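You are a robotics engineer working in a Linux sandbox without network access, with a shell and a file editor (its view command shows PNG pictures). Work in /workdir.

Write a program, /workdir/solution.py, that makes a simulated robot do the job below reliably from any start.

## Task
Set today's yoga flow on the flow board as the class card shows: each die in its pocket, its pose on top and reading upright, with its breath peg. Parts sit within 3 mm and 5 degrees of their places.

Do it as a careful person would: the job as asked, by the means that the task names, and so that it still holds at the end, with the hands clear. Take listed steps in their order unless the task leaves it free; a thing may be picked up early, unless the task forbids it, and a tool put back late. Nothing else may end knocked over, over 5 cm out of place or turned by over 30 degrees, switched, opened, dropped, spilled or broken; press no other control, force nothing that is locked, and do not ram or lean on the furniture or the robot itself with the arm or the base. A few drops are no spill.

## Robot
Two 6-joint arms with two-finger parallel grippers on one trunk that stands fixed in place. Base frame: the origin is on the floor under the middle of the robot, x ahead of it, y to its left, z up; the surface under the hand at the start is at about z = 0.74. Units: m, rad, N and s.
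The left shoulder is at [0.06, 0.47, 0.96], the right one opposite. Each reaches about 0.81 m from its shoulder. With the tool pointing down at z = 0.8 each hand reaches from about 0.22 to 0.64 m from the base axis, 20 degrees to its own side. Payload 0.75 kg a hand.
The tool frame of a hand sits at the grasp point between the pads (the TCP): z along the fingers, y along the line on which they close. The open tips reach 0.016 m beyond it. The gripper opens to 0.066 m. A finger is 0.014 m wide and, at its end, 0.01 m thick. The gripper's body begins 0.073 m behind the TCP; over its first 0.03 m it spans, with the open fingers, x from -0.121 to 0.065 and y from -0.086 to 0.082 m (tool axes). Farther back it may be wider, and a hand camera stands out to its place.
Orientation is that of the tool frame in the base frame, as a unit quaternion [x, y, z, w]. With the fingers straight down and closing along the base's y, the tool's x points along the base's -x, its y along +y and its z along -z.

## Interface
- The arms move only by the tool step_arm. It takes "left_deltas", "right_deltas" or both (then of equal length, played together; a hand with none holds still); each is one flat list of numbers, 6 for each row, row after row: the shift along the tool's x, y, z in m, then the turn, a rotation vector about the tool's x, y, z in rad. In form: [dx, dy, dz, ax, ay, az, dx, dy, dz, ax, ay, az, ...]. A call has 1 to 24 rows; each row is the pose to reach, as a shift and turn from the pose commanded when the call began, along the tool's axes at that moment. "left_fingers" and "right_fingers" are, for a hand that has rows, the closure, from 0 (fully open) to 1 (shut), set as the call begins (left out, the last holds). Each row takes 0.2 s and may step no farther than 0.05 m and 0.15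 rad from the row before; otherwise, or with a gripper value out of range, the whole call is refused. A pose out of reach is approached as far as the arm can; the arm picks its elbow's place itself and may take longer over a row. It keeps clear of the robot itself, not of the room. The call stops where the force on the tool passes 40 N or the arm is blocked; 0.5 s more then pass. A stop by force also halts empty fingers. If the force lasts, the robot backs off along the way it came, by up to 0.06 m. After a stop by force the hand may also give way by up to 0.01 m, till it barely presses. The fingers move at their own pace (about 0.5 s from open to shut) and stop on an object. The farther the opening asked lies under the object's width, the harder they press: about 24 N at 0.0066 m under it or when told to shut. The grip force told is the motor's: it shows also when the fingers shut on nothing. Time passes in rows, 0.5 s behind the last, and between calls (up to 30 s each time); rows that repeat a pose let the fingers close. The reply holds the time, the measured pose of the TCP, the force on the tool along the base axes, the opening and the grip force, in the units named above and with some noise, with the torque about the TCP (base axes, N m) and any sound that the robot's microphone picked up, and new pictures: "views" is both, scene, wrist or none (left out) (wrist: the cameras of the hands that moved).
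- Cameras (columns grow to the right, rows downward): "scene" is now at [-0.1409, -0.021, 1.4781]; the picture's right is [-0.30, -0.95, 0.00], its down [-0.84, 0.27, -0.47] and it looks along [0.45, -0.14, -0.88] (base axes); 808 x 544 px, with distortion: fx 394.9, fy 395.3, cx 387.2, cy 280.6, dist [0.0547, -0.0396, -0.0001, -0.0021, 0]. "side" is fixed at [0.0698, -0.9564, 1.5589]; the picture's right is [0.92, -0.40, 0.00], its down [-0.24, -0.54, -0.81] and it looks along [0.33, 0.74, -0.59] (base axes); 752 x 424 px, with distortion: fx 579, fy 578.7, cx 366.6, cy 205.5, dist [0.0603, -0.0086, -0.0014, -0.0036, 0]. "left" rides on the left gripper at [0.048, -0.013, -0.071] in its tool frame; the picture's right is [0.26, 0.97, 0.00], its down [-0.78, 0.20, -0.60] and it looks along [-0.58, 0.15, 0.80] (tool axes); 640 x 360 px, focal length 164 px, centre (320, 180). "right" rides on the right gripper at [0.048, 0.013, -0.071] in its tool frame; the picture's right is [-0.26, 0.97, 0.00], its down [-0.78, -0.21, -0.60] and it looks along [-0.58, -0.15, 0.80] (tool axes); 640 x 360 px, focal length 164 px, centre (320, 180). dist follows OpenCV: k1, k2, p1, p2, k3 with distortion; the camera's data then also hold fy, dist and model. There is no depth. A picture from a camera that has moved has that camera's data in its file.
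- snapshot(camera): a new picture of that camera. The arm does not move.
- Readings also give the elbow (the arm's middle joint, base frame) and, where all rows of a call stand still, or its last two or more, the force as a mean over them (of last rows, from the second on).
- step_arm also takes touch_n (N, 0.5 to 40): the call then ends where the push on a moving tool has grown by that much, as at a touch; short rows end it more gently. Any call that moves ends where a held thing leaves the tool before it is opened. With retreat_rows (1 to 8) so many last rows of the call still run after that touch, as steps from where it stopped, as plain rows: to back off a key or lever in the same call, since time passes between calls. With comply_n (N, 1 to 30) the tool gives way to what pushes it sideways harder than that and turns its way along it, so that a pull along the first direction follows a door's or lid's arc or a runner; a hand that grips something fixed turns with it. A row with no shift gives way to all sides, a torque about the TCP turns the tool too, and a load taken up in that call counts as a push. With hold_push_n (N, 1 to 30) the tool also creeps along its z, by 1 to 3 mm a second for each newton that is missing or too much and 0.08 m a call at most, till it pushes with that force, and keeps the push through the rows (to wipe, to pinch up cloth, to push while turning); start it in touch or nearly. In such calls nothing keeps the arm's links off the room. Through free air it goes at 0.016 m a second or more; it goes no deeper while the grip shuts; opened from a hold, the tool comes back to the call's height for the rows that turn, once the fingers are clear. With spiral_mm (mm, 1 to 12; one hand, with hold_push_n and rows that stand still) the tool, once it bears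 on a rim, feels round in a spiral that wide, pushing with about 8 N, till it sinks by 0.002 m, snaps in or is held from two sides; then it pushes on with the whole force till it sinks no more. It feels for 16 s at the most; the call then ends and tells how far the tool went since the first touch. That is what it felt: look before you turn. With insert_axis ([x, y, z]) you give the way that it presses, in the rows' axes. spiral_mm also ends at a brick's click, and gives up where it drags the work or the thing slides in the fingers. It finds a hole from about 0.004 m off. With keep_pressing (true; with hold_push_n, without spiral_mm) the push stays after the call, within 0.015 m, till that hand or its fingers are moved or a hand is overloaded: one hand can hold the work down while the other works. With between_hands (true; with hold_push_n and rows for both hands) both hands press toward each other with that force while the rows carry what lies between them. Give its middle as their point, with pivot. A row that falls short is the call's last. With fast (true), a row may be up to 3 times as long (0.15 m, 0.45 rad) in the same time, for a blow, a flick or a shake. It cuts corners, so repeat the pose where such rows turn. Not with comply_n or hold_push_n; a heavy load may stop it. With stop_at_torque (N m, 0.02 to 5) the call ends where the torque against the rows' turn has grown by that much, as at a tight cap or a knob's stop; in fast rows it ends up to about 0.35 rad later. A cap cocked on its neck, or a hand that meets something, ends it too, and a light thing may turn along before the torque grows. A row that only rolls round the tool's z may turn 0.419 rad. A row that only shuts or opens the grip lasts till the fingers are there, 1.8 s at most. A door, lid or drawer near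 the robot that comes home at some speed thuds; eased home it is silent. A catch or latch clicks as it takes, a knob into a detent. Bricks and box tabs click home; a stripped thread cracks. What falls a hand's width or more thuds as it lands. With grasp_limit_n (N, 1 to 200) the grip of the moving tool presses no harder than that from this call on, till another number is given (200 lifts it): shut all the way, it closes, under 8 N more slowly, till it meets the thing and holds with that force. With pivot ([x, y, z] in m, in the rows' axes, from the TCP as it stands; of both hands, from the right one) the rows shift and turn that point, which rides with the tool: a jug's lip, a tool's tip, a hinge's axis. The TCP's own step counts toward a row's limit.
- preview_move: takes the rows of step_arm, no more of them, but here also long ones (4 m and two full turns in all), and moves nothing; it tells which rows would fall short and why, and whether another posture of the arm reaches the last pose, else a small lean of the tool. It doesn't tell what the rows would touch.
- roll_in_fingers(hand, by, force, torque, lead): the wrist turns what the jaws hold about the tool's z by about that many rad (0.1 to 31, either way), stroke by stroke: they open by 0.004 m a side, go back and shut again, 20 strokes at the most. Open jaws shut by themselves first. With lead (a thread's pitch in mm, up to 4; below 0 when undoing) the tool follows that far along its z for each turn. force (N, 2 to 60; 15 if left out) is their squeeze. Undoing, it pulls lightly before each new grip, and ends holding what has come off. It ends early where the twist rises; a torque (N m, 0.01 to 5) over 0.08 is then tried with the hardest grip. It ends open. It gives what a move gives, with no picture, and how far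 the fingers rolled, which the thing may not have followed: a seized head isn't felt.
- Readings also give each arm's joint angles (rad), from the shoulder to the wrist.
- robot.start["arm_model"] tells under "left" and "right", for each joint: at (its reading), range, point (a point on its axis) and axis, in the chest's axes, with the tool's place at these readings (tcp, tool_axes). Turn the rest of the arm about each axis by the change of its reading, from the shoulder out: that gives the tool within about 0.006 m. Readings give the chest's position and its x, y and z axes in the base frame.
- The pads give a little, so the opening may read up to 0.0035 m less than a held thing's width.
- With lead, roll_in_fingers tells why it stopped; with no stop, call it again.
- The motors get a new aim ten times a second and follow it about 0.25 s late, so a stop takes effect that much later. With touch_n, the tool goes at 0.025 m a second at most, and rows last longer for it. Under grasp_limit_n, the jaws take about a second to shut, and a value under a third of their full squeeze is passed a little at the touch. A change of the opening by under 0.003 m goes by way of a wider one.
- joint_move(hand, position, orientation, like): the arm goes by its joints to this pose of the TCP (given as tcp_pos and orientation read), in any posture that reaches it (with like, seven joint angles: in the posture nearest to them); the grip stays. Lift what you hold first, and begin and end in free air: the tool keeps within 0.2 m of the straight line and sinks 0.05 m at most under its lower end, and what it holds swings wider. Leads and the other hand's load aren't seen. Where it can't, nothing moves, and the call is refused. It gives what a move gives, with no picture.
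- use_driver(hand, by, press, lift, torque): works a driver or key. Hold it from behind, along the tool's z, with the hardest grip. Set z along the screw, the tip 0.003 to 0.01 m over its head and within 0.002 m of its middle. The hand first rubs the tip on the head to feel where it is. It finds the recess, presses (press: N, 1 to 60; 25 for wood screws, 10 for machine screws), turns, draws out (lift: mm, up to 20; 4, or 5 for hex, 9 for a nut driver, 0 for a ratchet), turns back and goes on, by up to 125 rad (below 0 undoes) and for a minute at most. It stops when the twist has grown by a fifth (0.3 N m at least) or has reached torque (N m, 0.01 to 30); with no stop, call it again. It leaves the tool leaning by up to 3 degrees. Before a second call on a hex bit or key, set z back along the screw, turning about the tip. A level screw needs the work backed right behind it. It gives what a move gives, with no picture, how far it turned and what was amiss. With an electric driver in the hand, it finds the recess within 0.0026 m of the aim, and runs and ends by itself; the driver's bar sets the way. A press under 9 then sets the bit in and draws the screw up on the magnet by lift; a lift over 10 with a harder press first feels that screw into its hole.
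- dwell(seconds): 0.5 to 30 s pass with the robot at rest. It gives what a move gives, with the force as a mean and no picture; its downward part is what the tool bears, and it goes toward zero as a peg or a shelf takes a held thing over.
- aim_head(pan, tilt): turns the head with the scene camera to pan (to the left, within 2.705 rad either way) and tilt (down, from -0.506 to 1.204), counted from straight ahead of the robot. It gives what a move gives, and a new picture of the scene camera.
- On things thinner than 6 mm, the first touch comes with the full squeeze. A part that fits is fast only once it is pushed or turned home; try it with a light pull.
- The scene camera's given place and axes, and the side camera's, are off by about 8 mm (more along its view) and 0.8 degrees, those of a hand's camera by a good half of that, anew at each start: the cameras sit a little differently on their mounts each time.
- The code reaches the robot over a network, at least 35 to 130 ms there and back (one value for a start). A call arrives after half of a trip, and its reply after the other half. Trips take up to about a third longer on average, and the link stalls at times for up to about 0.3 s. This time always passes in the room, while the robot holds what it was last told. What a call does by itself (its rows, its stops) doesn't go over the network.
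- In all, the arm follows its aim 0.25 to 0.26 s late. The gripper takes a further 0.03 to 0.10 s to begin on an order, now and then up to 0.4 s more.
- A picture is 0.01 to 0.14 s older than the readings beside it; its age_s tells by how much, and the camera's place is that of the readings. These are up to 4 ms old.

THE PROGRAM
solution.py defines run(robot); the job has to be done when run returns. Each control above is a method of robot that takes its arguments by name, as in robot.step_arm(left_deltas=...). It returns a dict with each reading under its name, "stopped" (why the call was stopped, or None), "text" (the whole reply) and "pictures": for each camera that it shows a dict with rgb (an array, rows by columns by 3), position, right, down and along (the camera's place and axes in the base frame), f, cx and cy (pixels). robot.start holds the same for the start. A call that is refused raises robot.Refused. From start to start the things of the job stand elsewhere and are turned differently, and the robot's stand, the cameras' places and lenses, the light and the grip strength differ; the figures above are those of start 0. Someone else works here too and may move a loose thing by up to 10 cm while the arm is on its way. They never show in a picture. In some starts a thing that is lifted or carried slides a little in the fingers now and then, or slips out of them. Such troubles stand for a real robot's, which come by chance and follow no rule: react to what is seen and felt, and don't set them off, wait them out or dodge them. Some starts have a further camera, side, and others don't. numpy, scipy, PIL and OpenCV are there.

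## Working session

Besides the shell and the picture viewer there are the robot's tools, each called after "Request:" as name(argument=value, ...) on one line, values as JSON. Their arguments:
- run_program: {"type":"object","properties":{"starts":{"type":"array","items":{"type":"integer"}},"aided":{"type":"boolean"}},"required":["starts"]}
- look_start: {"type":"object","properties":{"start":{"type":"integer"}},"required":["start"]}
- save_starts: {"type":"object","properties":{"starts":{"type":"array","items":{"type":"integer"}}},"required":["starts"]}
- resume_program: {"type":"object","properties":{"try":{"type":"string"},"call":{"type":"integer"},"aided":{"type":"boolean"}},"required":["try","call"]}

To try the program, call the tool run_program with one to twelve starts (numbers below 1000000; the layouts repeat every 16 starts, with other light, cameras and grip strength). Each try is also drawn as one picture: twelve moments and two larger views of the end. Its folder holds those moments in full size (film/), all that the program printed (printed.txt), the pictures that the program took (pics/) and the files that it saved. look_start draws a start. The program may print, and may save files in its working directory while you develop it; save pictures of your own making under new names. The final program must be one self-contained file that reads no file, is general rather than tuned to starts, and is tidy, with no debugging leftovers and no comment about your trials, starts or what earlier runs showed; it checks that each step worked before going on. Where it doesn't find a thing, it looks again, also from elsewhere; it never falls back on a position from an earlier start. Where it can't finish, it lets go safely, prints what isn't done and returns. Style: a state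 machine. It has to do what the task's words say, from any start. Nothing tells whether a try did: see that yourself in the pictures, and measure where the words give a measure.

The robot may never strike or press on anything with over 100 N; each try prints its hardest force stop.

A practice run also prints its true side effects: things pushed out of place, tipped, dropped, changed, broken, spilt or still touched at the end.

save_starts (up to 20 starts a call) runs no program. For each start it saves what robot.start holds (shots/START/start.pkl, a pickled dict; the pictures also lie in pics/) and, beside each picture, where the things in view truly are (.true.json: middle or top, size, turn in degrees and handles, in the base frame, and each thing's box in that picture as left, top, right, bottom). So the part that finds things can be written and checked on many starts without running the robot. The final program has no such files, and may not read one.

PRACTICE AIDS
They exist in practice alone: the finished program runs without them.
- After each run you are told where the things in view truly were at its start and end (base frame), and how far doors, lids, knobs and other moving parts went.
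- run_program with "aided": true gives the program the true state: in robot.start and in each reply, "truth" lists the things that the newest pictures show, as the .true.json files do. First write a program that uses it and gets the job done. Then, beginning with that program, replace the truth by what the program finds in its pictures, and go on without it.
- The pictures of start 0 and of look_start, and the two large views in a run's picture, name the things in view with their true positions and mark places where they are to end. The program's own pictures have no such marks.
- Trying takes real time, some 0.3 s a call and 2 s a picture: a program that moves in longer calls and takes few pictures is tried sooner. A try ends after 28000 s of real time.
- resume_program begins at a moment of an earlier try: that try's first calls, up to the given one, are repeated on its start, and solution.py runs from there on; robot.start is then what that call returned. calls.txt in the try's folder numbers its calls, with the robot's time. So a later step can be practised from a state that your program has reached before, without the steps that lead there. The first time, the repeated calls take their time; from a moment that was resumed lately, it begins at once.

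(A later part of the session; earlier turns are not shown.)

```bash
cd /workdir; cat src/vis.py; cat exp/trace.py; cat mk.sh dev.py ed.py pics.py
```

```text
# ---------------------------------------------------------------- pictures and model fitting

def camera_mount(hand):
    """Nominal pose of a hand's camera in the tool frame."""
    s = SIDE[hand]
    axes = np.array([[-s * 0.2567, 0.9665, 0], [-0.7754, -s * 0.2060, -0.5970], [-0.5770, -s * 0.1533, 0.8022]]).T
    return pose(rot(rotvec(axes)), [0.048, s * 0.0128, -0.071])


def picture_pose(picture):
    axes = np.c_[picture["right"], picture["down"], picture["along"]]
    return pose(rot(rotvec(axes)), picture["position"])


def sample(image, uv):
    flat = np.clip(uv, -1e4, 1e4).reshape(-1, 1, 2).astype(np.float32)
    if not len(flat):
        return np.zeros(uv.shape[:-1] + image.shape[2:], np.float32)
    parts = [cv2.remap(image, part, None, cv2.INTER_LINEAR, borderMode=cv2.BORDER_REPLICATE)
             for part in np.array_split(flat, len(flat) // 30000 + 1)]
    return np.concatenate(parts).reshape(uv.shape[:-1] + image.shape[2:])


def finger_points(shape, width, side):
    """Points given as (x, distance outward from the tip's face, z) in mm, placed on one finger."""
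    return (np.asarray(shape) * 1e-3 + [0, width / 2, 0]) * [1, side, 1]


class View:
    """One picture as a pinhole camera at pose T; `blocked` marks what the fingers hide."""

    def __init__(self, picture, T, gain=1.0):
        rgb = np.ascontiguousarray(picture["rgb"])
        self.f = np.array([picture["f"], picture.get("fy", picture["f"])], float)
        self.c = np.array([picture["cx"], picture["cy"]], float)
        if picture.get("dist") is not None:
            K = np.array([[self.f[0], 0, self.c[0]], [0, self.f[1], self.c[1]], [0, 0, 1]])
            rgb = cv2.undistort(rgb, K, np.asarray(picture["dist"], float))
        self.rgb = cv2.GaussianBlur(rgb.astype(np.float32), (0, 0), 0.6) * np.float32(gain)
        self.T = T
        self.blocked = np.zeros(rgb.shape[:2], np.uint8)
        self.maps = {}

    def pixels(self, Y):
        return Y[..., :2] / np.maximum(Y[..., 2:], 1e-3) * self.f + self.c

    def project(self, X):
        return self.pixels(apply(inv(self.T), X))

    def on_plane(self, uv, z):
        """Where the rays through these pixels meet the level plane at height z."""
        rays = np.concatenate([(uv - self.c) / self.f, np.ones(np.shape(uv)[:-1] + (1,))], -1) @ self.T[:3, :3].T
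        return self.T[:3, 3] + rays * ((z - self.T[2, 3]) / np.minimum(rays[..., 2:], -1e-3))

    def draw(self, mask, Y):
        """Fills the outline of the convex body with corners Y (camera frame) into the mask."""
        Y = Y[Y[:, 2] > 0.004]
        if len(Y) > 2:
            hull = cv2.convexHull(np.clip(self.pixels(Y), -4000, 4000).astype(np.float32))
            cv2.fillConvexPoly(mask, np.round(hull * 4).astype(np.int32), 1, shift=2)
        return mask

    def block_fingers(self, mount, width):
        for side in (-1, 1):
            for piece in FINGER_PIECES:
                self.draw(self.blocked, apply(inv(mount), finger_points(piece, width, side)))
        self.blocked = cv2.dilate(self.blocked, np.ones((3, 3), np.uint8))

    def clear(self, uv, mask=None):
        """Which pixels lie in the picture and are not hidden."""
        mask = self.blocked if mask is None else mask
        h, w = mask.shape
        u, v = np.round(np.clip(np.moveaxis(uv, -1, 0), -9, 9999)).astype(int)
        return (u > 0) & (u < w - 1) & (v > 0) & (v < h - 1) & (mask[np.clip(v, 0, h - 1), np.clip(u, 0, w - 1)] == 0)

    def colour(self, name):
        """How much each pixel looks like that material, from 0 to 1."""
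        if name not in self.maps:
            if "hsv" not in self.maps:
                self.maps["hsv"] = cv2.cvtColor(cv2.GaussianBlur(self.rgb, (0, 0), 0.5), cv2.COLOR_RGB2HSV)
            self.maps[name] = likeness(self.maps["hsv"], name)
            if name == "orange":
                self.maps[name] = with_blurred_rim(self.maps[name], self.colour("wood"))
        return self.maps[name]


def ramp(x, low, high):
    return np.clip((x - low) / (high - low + 1e-12), 0, 1)


def likeness(hsv, name):
    hue, sat, value = hsv[..., 0], hsv[..., 1], hsv[..., 2]
    if name == "black":
        return ramp(value, 0.72 * GREY, 0.5 * GREY) * ramp(sat, 0.6, 0.45)
    if name == "grey":
        return ramp(sat, 0.24, 0.14) * ramp(value, 0.25 * GREY, 0.45 * GREY)
    centre, spread, pale, deep = COLOURS[name]
    off = np.abs((hue - centre + 180) % 360 - 180)
    if name == "orange":
        sat = sat - np.interp(value / GREY, (0.4, 1.2, 2.0), (0.92, 0.7, 0.53)) + 0.02 * np.clip(29 - hue, -6, 4)
    return ramp(off, spread + 4, spread - 2) * ramp(sat, pale, deep) * ramp(value, 0.12 * GREY, 0.25 * GREY)


def with_blurred_rim(orange, wood):
    """Blur turns the rim of an orange patch into the colour of wood; wood itself is wider than such a rim."""
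    rim = cv2.morphologyEx(wood * (orange < 0.5), cv2.MORPH_TOPHAT, np.ones((5, 5), np.uint8))
    return np.maximum(orange, rim * cv2.dilate(orange, np.ones((3, 3), np.uint8)))


def image_normals(view, T, X, along, toward):
    """Pixels of edge points X and the picture's unit normals of the edges, on the side of `toward`."""
    Y = apply(T, X)
    uv = view.pixels(Y)
    t = unit(view.pixels(Y + 1e-4 * along @ T[:3, :3].T) - uv)
    n = np.c_[-t[:, 1], t[:, 0]]
    n *= np.sign(((view.pixels(Y + 1e-4 * toward @ T[:3, :3].T) - uv) * n).sum(1))[:, None]
    return uv, n, Y[:, 2] > 0.012


def scan_lines(uv, n, reach):
    steps = np.arange(-reach - 2, reach + 2.01, 0.5)
    return steps, uv[:, None] + steps[None, :, None] * n[:, None]


def strongest(steps, strength, reach):
    """Sub-pixel place and height of the best peak of each scan line, near peaks preferred."""
    offsets = steps[1:-1]
    weighted = strength * (np.abs(offsets) <= reach + 0.01) * (1 - 0.3 * (offsets / reach) ** 2)
    i = np.clip(weighted.argmax(1), 1, len(offsets) - 2)
    rows = np.arange(len(i))
    a, b, c = strength[rows, i - 1], strength[rows, i], strength[rows, i + 1]
    shift = 0.25 * (a - c) / np.minimum(a - 2 * b + c, -1e-9)
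    return offsets[i] + np.clip(shift, -0.5, 0.5), b * (np.abs(shift) < 0.5) * (weighted.max(1) > 0)


def bright_edges(view, T, X, along, bright, reach, mask, least=0.035):
    """Matches edge points to steps in brightness that rise toward `bright`."""
    uv, n, ahead = image_normals(view, T, X, along, bright)
    steps, lines = scan_lines(uv, n, reach)
    seen = ahead & view.clear(uv, mask)
    level = sample(view.rgb, lines)[..., :2].mean(-1)
    free = view.clear(lines, mask)
    rise = (level[:, 2:] - level[:, :-2]) / (level.max(1, keepdims=True) + 10) * (free[:, 2:] & free[:, :-2])
    offset, height = strongest(steps, rise, reach)
    return X[seen], (uv + offset[:, None] * n)[seen], n[seen], ramp(height, least * 0.6, least * 2)[seen]


def colour_edges(view, T, X, along, outward, reach, mask, name):
    """Matches outline points to the places where the material `name` ends."""
    uv, n, ahead = image_normals(view, T, X, along, outward)
    steps, lines = scan_lines(uv, n, reach)
    seen = ahead & view.clear(uv, mask) & view.clear(uv + 1.5 * n, mask)
    rgb = sample(view.rgb, lines)
    member = view.colour(name)
    ends = sample(member, lines[:, 1:-1] - 1.75 * n[:, None]) - sample(member, lines[:, 1:-1] + 1.75 * n[:, None])
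    change = rgb[:, 2:] - rgb[:, :-2]
    if name != "black":
        change = change - 0.7 * change.mean(-1, keepdims=True)
    free = view.clear(lines, mask)
    strength = np.linalg.norm(change, axis=-1) * ramp(ends, 0.1, 0.45) * (free[:, 2:] & free[:, :-2])
    offset, height = strongest(steps, strength, reach)
    return X[seen], (uv + offset[:, None] * n)[seen], n[seen], ramp(height, 0.01 * GREY, 0.04 * GREY)[seen]


def any_edges(view, T, X, along, outward, reach, mask):
    """Matches outline points to any change of colour or brightness."""
    uv, n, ahead = image_normals(view, T, X, along, outward)
    steps, lines = scan_lines(uv, n, reach)
    seen = ahead & view.clear(uv, mask)
    rgb, free = sample(view.rgb, lines), view.clear(lines, mask)
    change = np.linalg.norm(rgb[:, 2:] - rgb[:, :-2], axis=-1) / (rgb.max((1, 2))[:, None] + 10)
    offset, height = strongest(steps, change * (free[:, 2:] & free[:, :-2]), reach)
    return X[seen], (uv + offset[:, None] * n)[seen], n[seen], ramp(height, 0.04, 0.14)[seen]


def joined(*matches):
    return [np.concatenate(part) for part in zip(*matches)]


def weighted(match, factor):
    return match[:3] + (match[3] * factor,)


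def belief(shift, turn, axes=np.eye(3)):
    """Information matrix of a pose from its spreads (m, rad) along the given axes."""
    A = np.kron(np.eye(2), axes)
    return A @ np.diag(1 / np.r_[np.broadcast_to(shift, 3), np.broadcast_to(turn, 3)] ** 2) @ A.T


class Fit:
    """A model's pose in the camera frame, with how well the picture bore it out."""

    def __init__(self, T, support, count, information):
        self.T, self.support, self.count, self.information = T, support, count, information


def fit_pose(view, T, match, reaches, prior, pivot, expected=None):
    """Robust least squares on the matches; `prior` ties the pose to `expected`, turning about `pivot`."""
    expected = T if expected is None else expected
    centre = pose(p=pivot)
    fit = Fit(T, 0.0, 0, prior)
    for reach in reaches:
        X, uv, n, w = match(T, reach)
        if len(X) < 6:
            return Fit(T, 0.0, 0, prior)
        scale = max(0.5, reach / 4)
        for _ in range(4):
            Y = apply(T, X)
            r = ((view.pixels(Y) - uv) * n).sum(1)
            g = n * view.f / Y[:, 2:]
            g = np.c_[g, -(g * Y[:, :2]).sum(1) / Y[:, 2]]
            J = np.c_[g, np.cross(Y - pivot, g)]
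            weight = w / (1 + (r / scale) ** 2) ** 2 / (2 * scale) ** 2
            H = J.T @ (J * weight[:, None]) + prior
            e = untwist(inv(centre) @ T @ inv(expected) @ centre)
            T = centre @ twist(-np.linalg.solve(H, J.T @ (weight * r) + prior @ e)) @ inv(centre) @ T
        good = (np.abs(r) < 0.9) & (w > 0.02)
        fit = Fit(T, good.mean(), int(good.sum()), H)
    return fit


def fit_mount(view, hand, width):
    """Pose of the camera in the tool frame, from the outline of the finger tips."""
    X, along, outward = [], [], []
    for side in (-1, 1):
        for a, b, count, first, last in FINGER_OUTLINE:
            a, b = finger_points([a, b], width, side)
            X.append(a + (b - a) * np.linspace(first, last, count)[:, None])
            along.append(np.tile(unit(b - a), (count, 1)))
            outward.append(-side * np.cross(along[-1], X[-1] - camera_mount(hand)[:3, 3]))
    X, along, outward = np.concatenate(X), np.concatenate(along), unit(np.concatenate(outward))
    T = inv(camera_mount(hand))
    _, n, _ = image_normals(view, T, X, along, outward)
    shifts = grid(*[np.linspace(-0.012, 0.012, 21)] * 3)
    uv = view.pixels(apply(T, X) + shifts[:, None])
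    level = np.log(view.rgb.mean(2) + 12)
    score = np.clip(sample(level, uv + 2 * n) - sample(level, uv - 2 * n), -0.5, 0.7).mean(1)
    T = pose(p=shifts[score.argmax()]) @ T
    fit = fit_pose(view, T, lambda T, reach: bright_edges(view, T, X, along, outward, reach, view.blocked),
                   (3, 2, 2), belief(0.01, 0.002), apply(T, TIP))
    return inv(fit.T), fit.support


# ---------------------------------------------------------------- outlines of the things

def box_creases(half, spacing):
    """Points on a box's twelve edges, with the normals of the two faces that meet there."""
    rows = []
    for k in range(3):
        i, j = (k + 1) % 3, (k + 2) % 3
        count = max(2, int(2 * half[k] / spacing))
        for t in (np.arange(count) + 0.5) / count * 2 - 1:
            for si, sj in ((1, 1), (1, -1), (-1, 1), (-1, -1)):
                a, b = si * np.eye(3)[i], sj * np.eye(3)[j]
                rows.append([(a + b + t * np.eye(3)[k]) * half, a, b])
    return np.moveaxis(np.array(rows), 1, 0)


def rounded_outline(creases, radius, eye):
    """The part of the creases, rounded with that radius, that forms the outline seen from `eye`."""
    X, a, b = creases
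    along = np.cross(a, b)
    n = unit(np.cross(along, X - eye))
    n *= np.sign((n * (a + b)).sum(1))[:, None]
    keep = ((n * a).sum(1) >= 0) & ((n * b).sum(1) >= 0)
    return (X + radius * n)[keep], along[keep], n[keep]


def board_rims():
    """Points on the rims of the pockets and holes, with the direction away from the opening."""
    rows = []
    for slot in range(SLOTS):
        for angle in np.arange(4) * np.pi / 2:
            for t in np.linspace(-0.85, 0.85, 10):
                rows.append([pocket_point(slot) + rz(angle) @ [POCKET_HALF, t * POCKET_HALF, 0], rz(angle)[:, 0], [0] * 3])
        for angle in np.arange(16) * np.pi / 8:
            rows.append([hole_point(slot) + HOLE_RADIUS * rz(angle)[:, 0], rz(angle)[:, 0], [1] * 3])
    X, away, hole = np.moveaxis(np.array(rows, float), 1, 0)
    return X, away, hole[:, 0] > 0


def pocket_point(slot):
    return np.array([(slot - 2.5) * PITCH, POCKET_V, 0])


def hole_point(slot):
    return np.array([(slot - 2.5) * PITCH, HOLE_V, 0])


BOARD_RIMS = board_rims()
BOARD_CREASES = box_creases(BOARD_HALF - BOARD_ROUND, 0.007)
BOARD_CREASES[0] -= [0, 0, BOARD_HALF[2]]


def board_matches(view, mask):
    """The board's frame lies in the middle of its top, x from slot 1 to 6 and y toward the numbers."""
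    def match(T, reach):
        eye = inv(T)[:3, 3]
        X, away, hole = BOARD_RIMS
        overhung = ((eye - X) * away).sum(1) > 0.03 * eye[2]
        along = np.cross(away, UP)
        return joined(
            bright_edges(view, T, X[overhung], along[overhung], away[overhung], reach, mask),
            weighted(bright_edges(view, T, *(part[hole & ~overhung] for part in (X, along, away)), reach, mask), 0.4),
            weighted(colour_edges(view, T, *rounded_outline(BOARD_CREASES, BOARD_ROUND, eye), reach, mask, "wood"), 0.5))
    return match


# ======== development trace
import pickle, time, traceback
np.set_printoptions(precision=1,suppress=True,linewidth=200,sign=' ')
LOG=[]; NOTE=[]
def say(*a): NOTE.append(' '.join(str(x) for x in a))
class Spy:
    def __init__(s,r): s.r=r; s.start=r.start; s.Refused=r.Refused; s.t=0; s.n=0; s.things=[]; s.log('start',{},r.start)
    def log(s,n,k,r):
        s.t=r.get('t',s.t); s.things=r.get('truth') or s.things; r=dict(r)
        r['pictures']={c:{x:y for x,y in p.items() if x!='rgb'} for c,p in (r.get('pictures') or {}).items()}; LOG.append((s.n,n,k,r))
    def __getattr__(s,n):
        def f(**k):
            try: r=getattr(s.r,n)(**k)
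            except s.Refused as e: LOG.append((s.n,n,k,str(e))); raise
            s.n+=1; s.log(n,k,r)
            if r.get('stopped'): say('    STOP',s.n,r['stopped'])
            m=[l for l in r.get('text','').split('\n') if 'sound' in l or 'heard' in l]
            if m: say('    SOUND',s.n,m)
            return r
        return f
def mm(v): return np.array2string(np.asarray(v)*1e3)
def dg(R): return np.array2string(np.degrees(rotvec(R[:3,:3])))
def desc(a,G):
    z=G[:3,2]; y=G[:3,1]; yaw=heading(np.cross(y,UP)); tilt=np.degrees(np.arctan2(z@rz(yaw)[:,0],-z[2]))
    return '%s(%d,%d)@%s'%(a.hand[0].upper(),np.degrees(yaw),round(tilt),(G[:3,3]*1e3).round().astype(int))
def wrapped(name,after):
    f=getattr(Job,name)
    def g(self,*a,**k):
        before=None if self.part is None else self.part.W.copy()
        try: r=f(self,*a,**k)
        except (Setback,self.robot.Refused) as e: say('  !!',name,'#%d'%self.robot.n,e); raise
        after(self,r,before,*a); return r
    setattr(Job,name,g)
def st(name,extra=lambda j:''):
    wrapped(name,lambda j,r,b:say('%s #%d t=%.0f ->%s %s'%(name,j.robot.n,j.robot.t,r.name,extra(j))))
st('read'); st('calibrate'); st('recover'); st('finish'); st('search'); st('set_down'); st('insert'); st('check',lambda j:j.place.filled)
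st('survey',lambda j:'%s board %s %.1f spots %d'%(' '.join(p.colour[:3]+('_' if p.kind is PEG and abs(p.W[2,2])<.5 else '') for p in j.loose),mm(j.board[:2,3]),np.degrees(heading(j.board[:3,0])),len(j.spots)))
st('choose',lambda j:'' if j.part is None else '=========== %s %s at %s'%(j.place.name,j.part.colour,mm(j.part.W[:3,3])))
st('approach',lambda j:desc(j.arm,j.G)+' hold %d'%j.hold)
st('grasp',lambda j:'w %.1f'%(j.arm.width*1e3)); st('carry',lambda j:desc(j.arm,j.G))
wrapped('locate',lambda j,r,b:say('    locate #%d'%j.robot.n,mm(j.part.W[:3,3]-b[:3,3]),dg(j.part.W@inv(b)) if j.part.kind is DIE else j.part.W[:3,2]*10))
def _held(j,r,b,*a):
    H=j.arm.mount@ST[-1]; e=''
    if getattr(j,'_H',None) is not None and j._n==j.place.tries and j._p is j.part:
        D=j._H; e='d %s %s'%(mm(H[:3,3]-D[:3,3]),dg(H@inv(D)) if j.part.kind is DIE else np.degrees(np.cross(D[:3,2],H[:3,2])))
    j._H,j._n,j._p=H,j.place.tries,j.part; j._last='H %s %s %s'%(mm(H[:3,3]),e,SC[-1])
    if sys._getframe(2).f_code.co_name!='seen_miss': say('    held #%d'%j.robot.n,j._last)
wrapped('sight_held',_held)
def _board(j,r,b,*a):
    B=r; f=FB[-1]; S=j.place.seat(B,j.part.W); foot=(0,0,-j.part.kind.foot); off=j.part.W[:3,:3]@(j.part.W[:3,:3].T@S[:3,:3]@foot if j.part.kind is DIE and 0 else np.array(foot))+j.part.W[:3,3]-apply(S,np.array(foot))
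    say('    board #%d %.2f/%d'%(j.robot.n,f.support,f.count),'loc',mm((B@j.place.P-j.board@j.place.P)[:3,3]),'off',mm(off),dg(j.part.W@inv(S)),'F',j.arm.reply[j.arm.hand+'_force'],j._last if sys._getframe(2).f_code.co_name=='seen_miss' else SC[-1])
wrapped('sight_board',_board)
import sys
FB=[]; _fb=Job.fit_board
def _f2(j,*a): FB.append(_fb(j,*a)); return FB[-1]
Job.fit_board=_f2
_glide=Arm.glide
def _g(a,*goals,**k):
    _glide(a,*goals,**k)
    if sys._getframe(1).f_code.co_name in ('insert','grasp','set_down'): say('      glide #%d'%a.robot.n,'lag',mm(a.T[:3,3]-goals[-1][:3,3]),'z %.1f'%(a.T[2,3]*1e3))
Arm.glide=_g
SC=['']; ST=[]
for _k in (DIE,PEG):
    def _s(*a,_f=_k.sight):
        s,T=_f(*a); SC.append('s%.2f'%s); ST.append(T) 
        if s<=.4: say('    poor sight %.2f'%s)
        return s,T
    _k.sight=_s
_learn=Arm.learn
def _l(a,B,f,pv):
    e=untwist(inv(a.T)@B@inv(f.T)@inv(a.mount)); say('    cal',a.hand,mm(e[:3]),np.degrees(e[3:]),'%.2f/%d'%(f.support,f.count)); _learn(a,B,f,pv)
Arm.learn=_l
def run(robot):
    spy=Spy(robot); t0=time.time()
    try: Job(spy).run()
    except Exception: say(traceback.format_exc()); print(traceback.format_exc()[-1500:])
    finally:
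        print('calls',spy.n,'t',spy.t,'real %.0f cpu %.0f'%(time.time()-t0,time.process_time()))
        if 'replay' in vars(robot): print('\n'.join(NOTE[-robot.replay:]))
        else: pickle.dump(LOG,open('log.pkl','wb')); open('trace.txt','w').write('\n'.join(NOTE)+'\n')
#!/bin/bash
# ./mk.sh -> final build; ./mk.sh dev -> with trace
S="src/head.py src/ink.py src/geo.py src/vis.py src/see.py src/survey.py src/arm.py src/plan.py src/job.py"
if [ "$1" = dev ]; then cat $S exp/trace.py $2 > solution.py; else cat $S > solution.py; fi
python3 -m py_compile solution.py
import pickle,json,glob,sys,time
from mont import mont
import os
for _m in ['head','ink','geo','vis','see','survey','arm','plan','job']:
    if os.path.exists(f'src/{_m}.py'): exec(compile(open(f'src/{_m}.py').read(),f'src/{_m}.py','exec'))
np.set_printoptions(precision=1,suppress=True,linewidth=200,sign=' ')
def rd(r,h): return pose(Rotation.from_quat(r[h+'_orientation']).as_matrix(), r[h+'_tcp_pos'])
def canvas(view,z=2): return cv2.resize(np.clip(view.rgb[...,::-1],0,255).astype(np.uint8),None,fx=z,fy=z,interpolation=cv2.INTER_CUBIC)
def dots(im,uv,col,z=2,r=1):
    for u in uv:
        if np.abs(u).max()<3000: cv2.circle(im,(int((u[0]+.5)*z*8-4),int((u[1]+.5)*z*8-4)),r*8,col,-1,shift=3)
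def looks(runs,tags=None):
    """yield (run, tag, hand, View, state, truth) for logged wrist looks"""
    for run in runs:
        L=pickle.load(open(run+'/log.pkl','rb')); pic=None
        for tag,n,k,r in L:
            if n=='snapshot': pic=r
            if n=='state' and (tags is None or tag in tags):
                h=k['hand']; v=View(pic['pictures'][h],k['T']@k['mount'],k['gain']); v.block_fingers(k['mount'],k['width'])
                yield run,tag,h,v,k,pic.get('truth')
def surveys(runs):
    for run in runs:
        L=pickle.load(open(run+'/log.pkl','rb'))
        for tag,n,k,r in L:
            if n=='aim_head': yield run,r['pictures']['scene'],r.get('truth')
def layout(s):
    out={}
    for f in sorted(glob.glob(f'shots/{s%16}/pics/*.true.json')):
        d=json.load(open(f))
        for t in (d if isinstance(d,list) else d['things']): out[(t['name'],tuple(t['centre']))]=t
    return list(out.values())
def sub(f,a,b,n=1):
    s=open(f).read(); assert a in s,(f,a); open(f,'w').write(s.replace(a,b) if n==0 else s.replace(a,b,n))
def between(f,a,b,new):
    s=open(f).read(); i=s.index(a); j=s.index(b,i) if b else len(s); open(f,'w').write(s[:i]+new+s[j:])
import sys,glob,cv2
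from mont import mont
run=glob.glob('runs/'+sys.argv[1])[0]; ims=[]
for n in sys.argv[4:]:
    f=glob.glob(f'{run}/pics/{int(n):03d}_*.png')[0]; im=cv2.imread(f)
    if im.shape[1]!=640: im=cv2.resize(im[100:370,130:610],(640,360),interpolation=cv2.INTER_CUBIC)
    cv2.putText(im,n,(5,20),0,.7,(0,255,255),2); ims.append(im)
mont(ims,int(sys.argv[2]),'v/a.png',float(sys.argv[3]))
```

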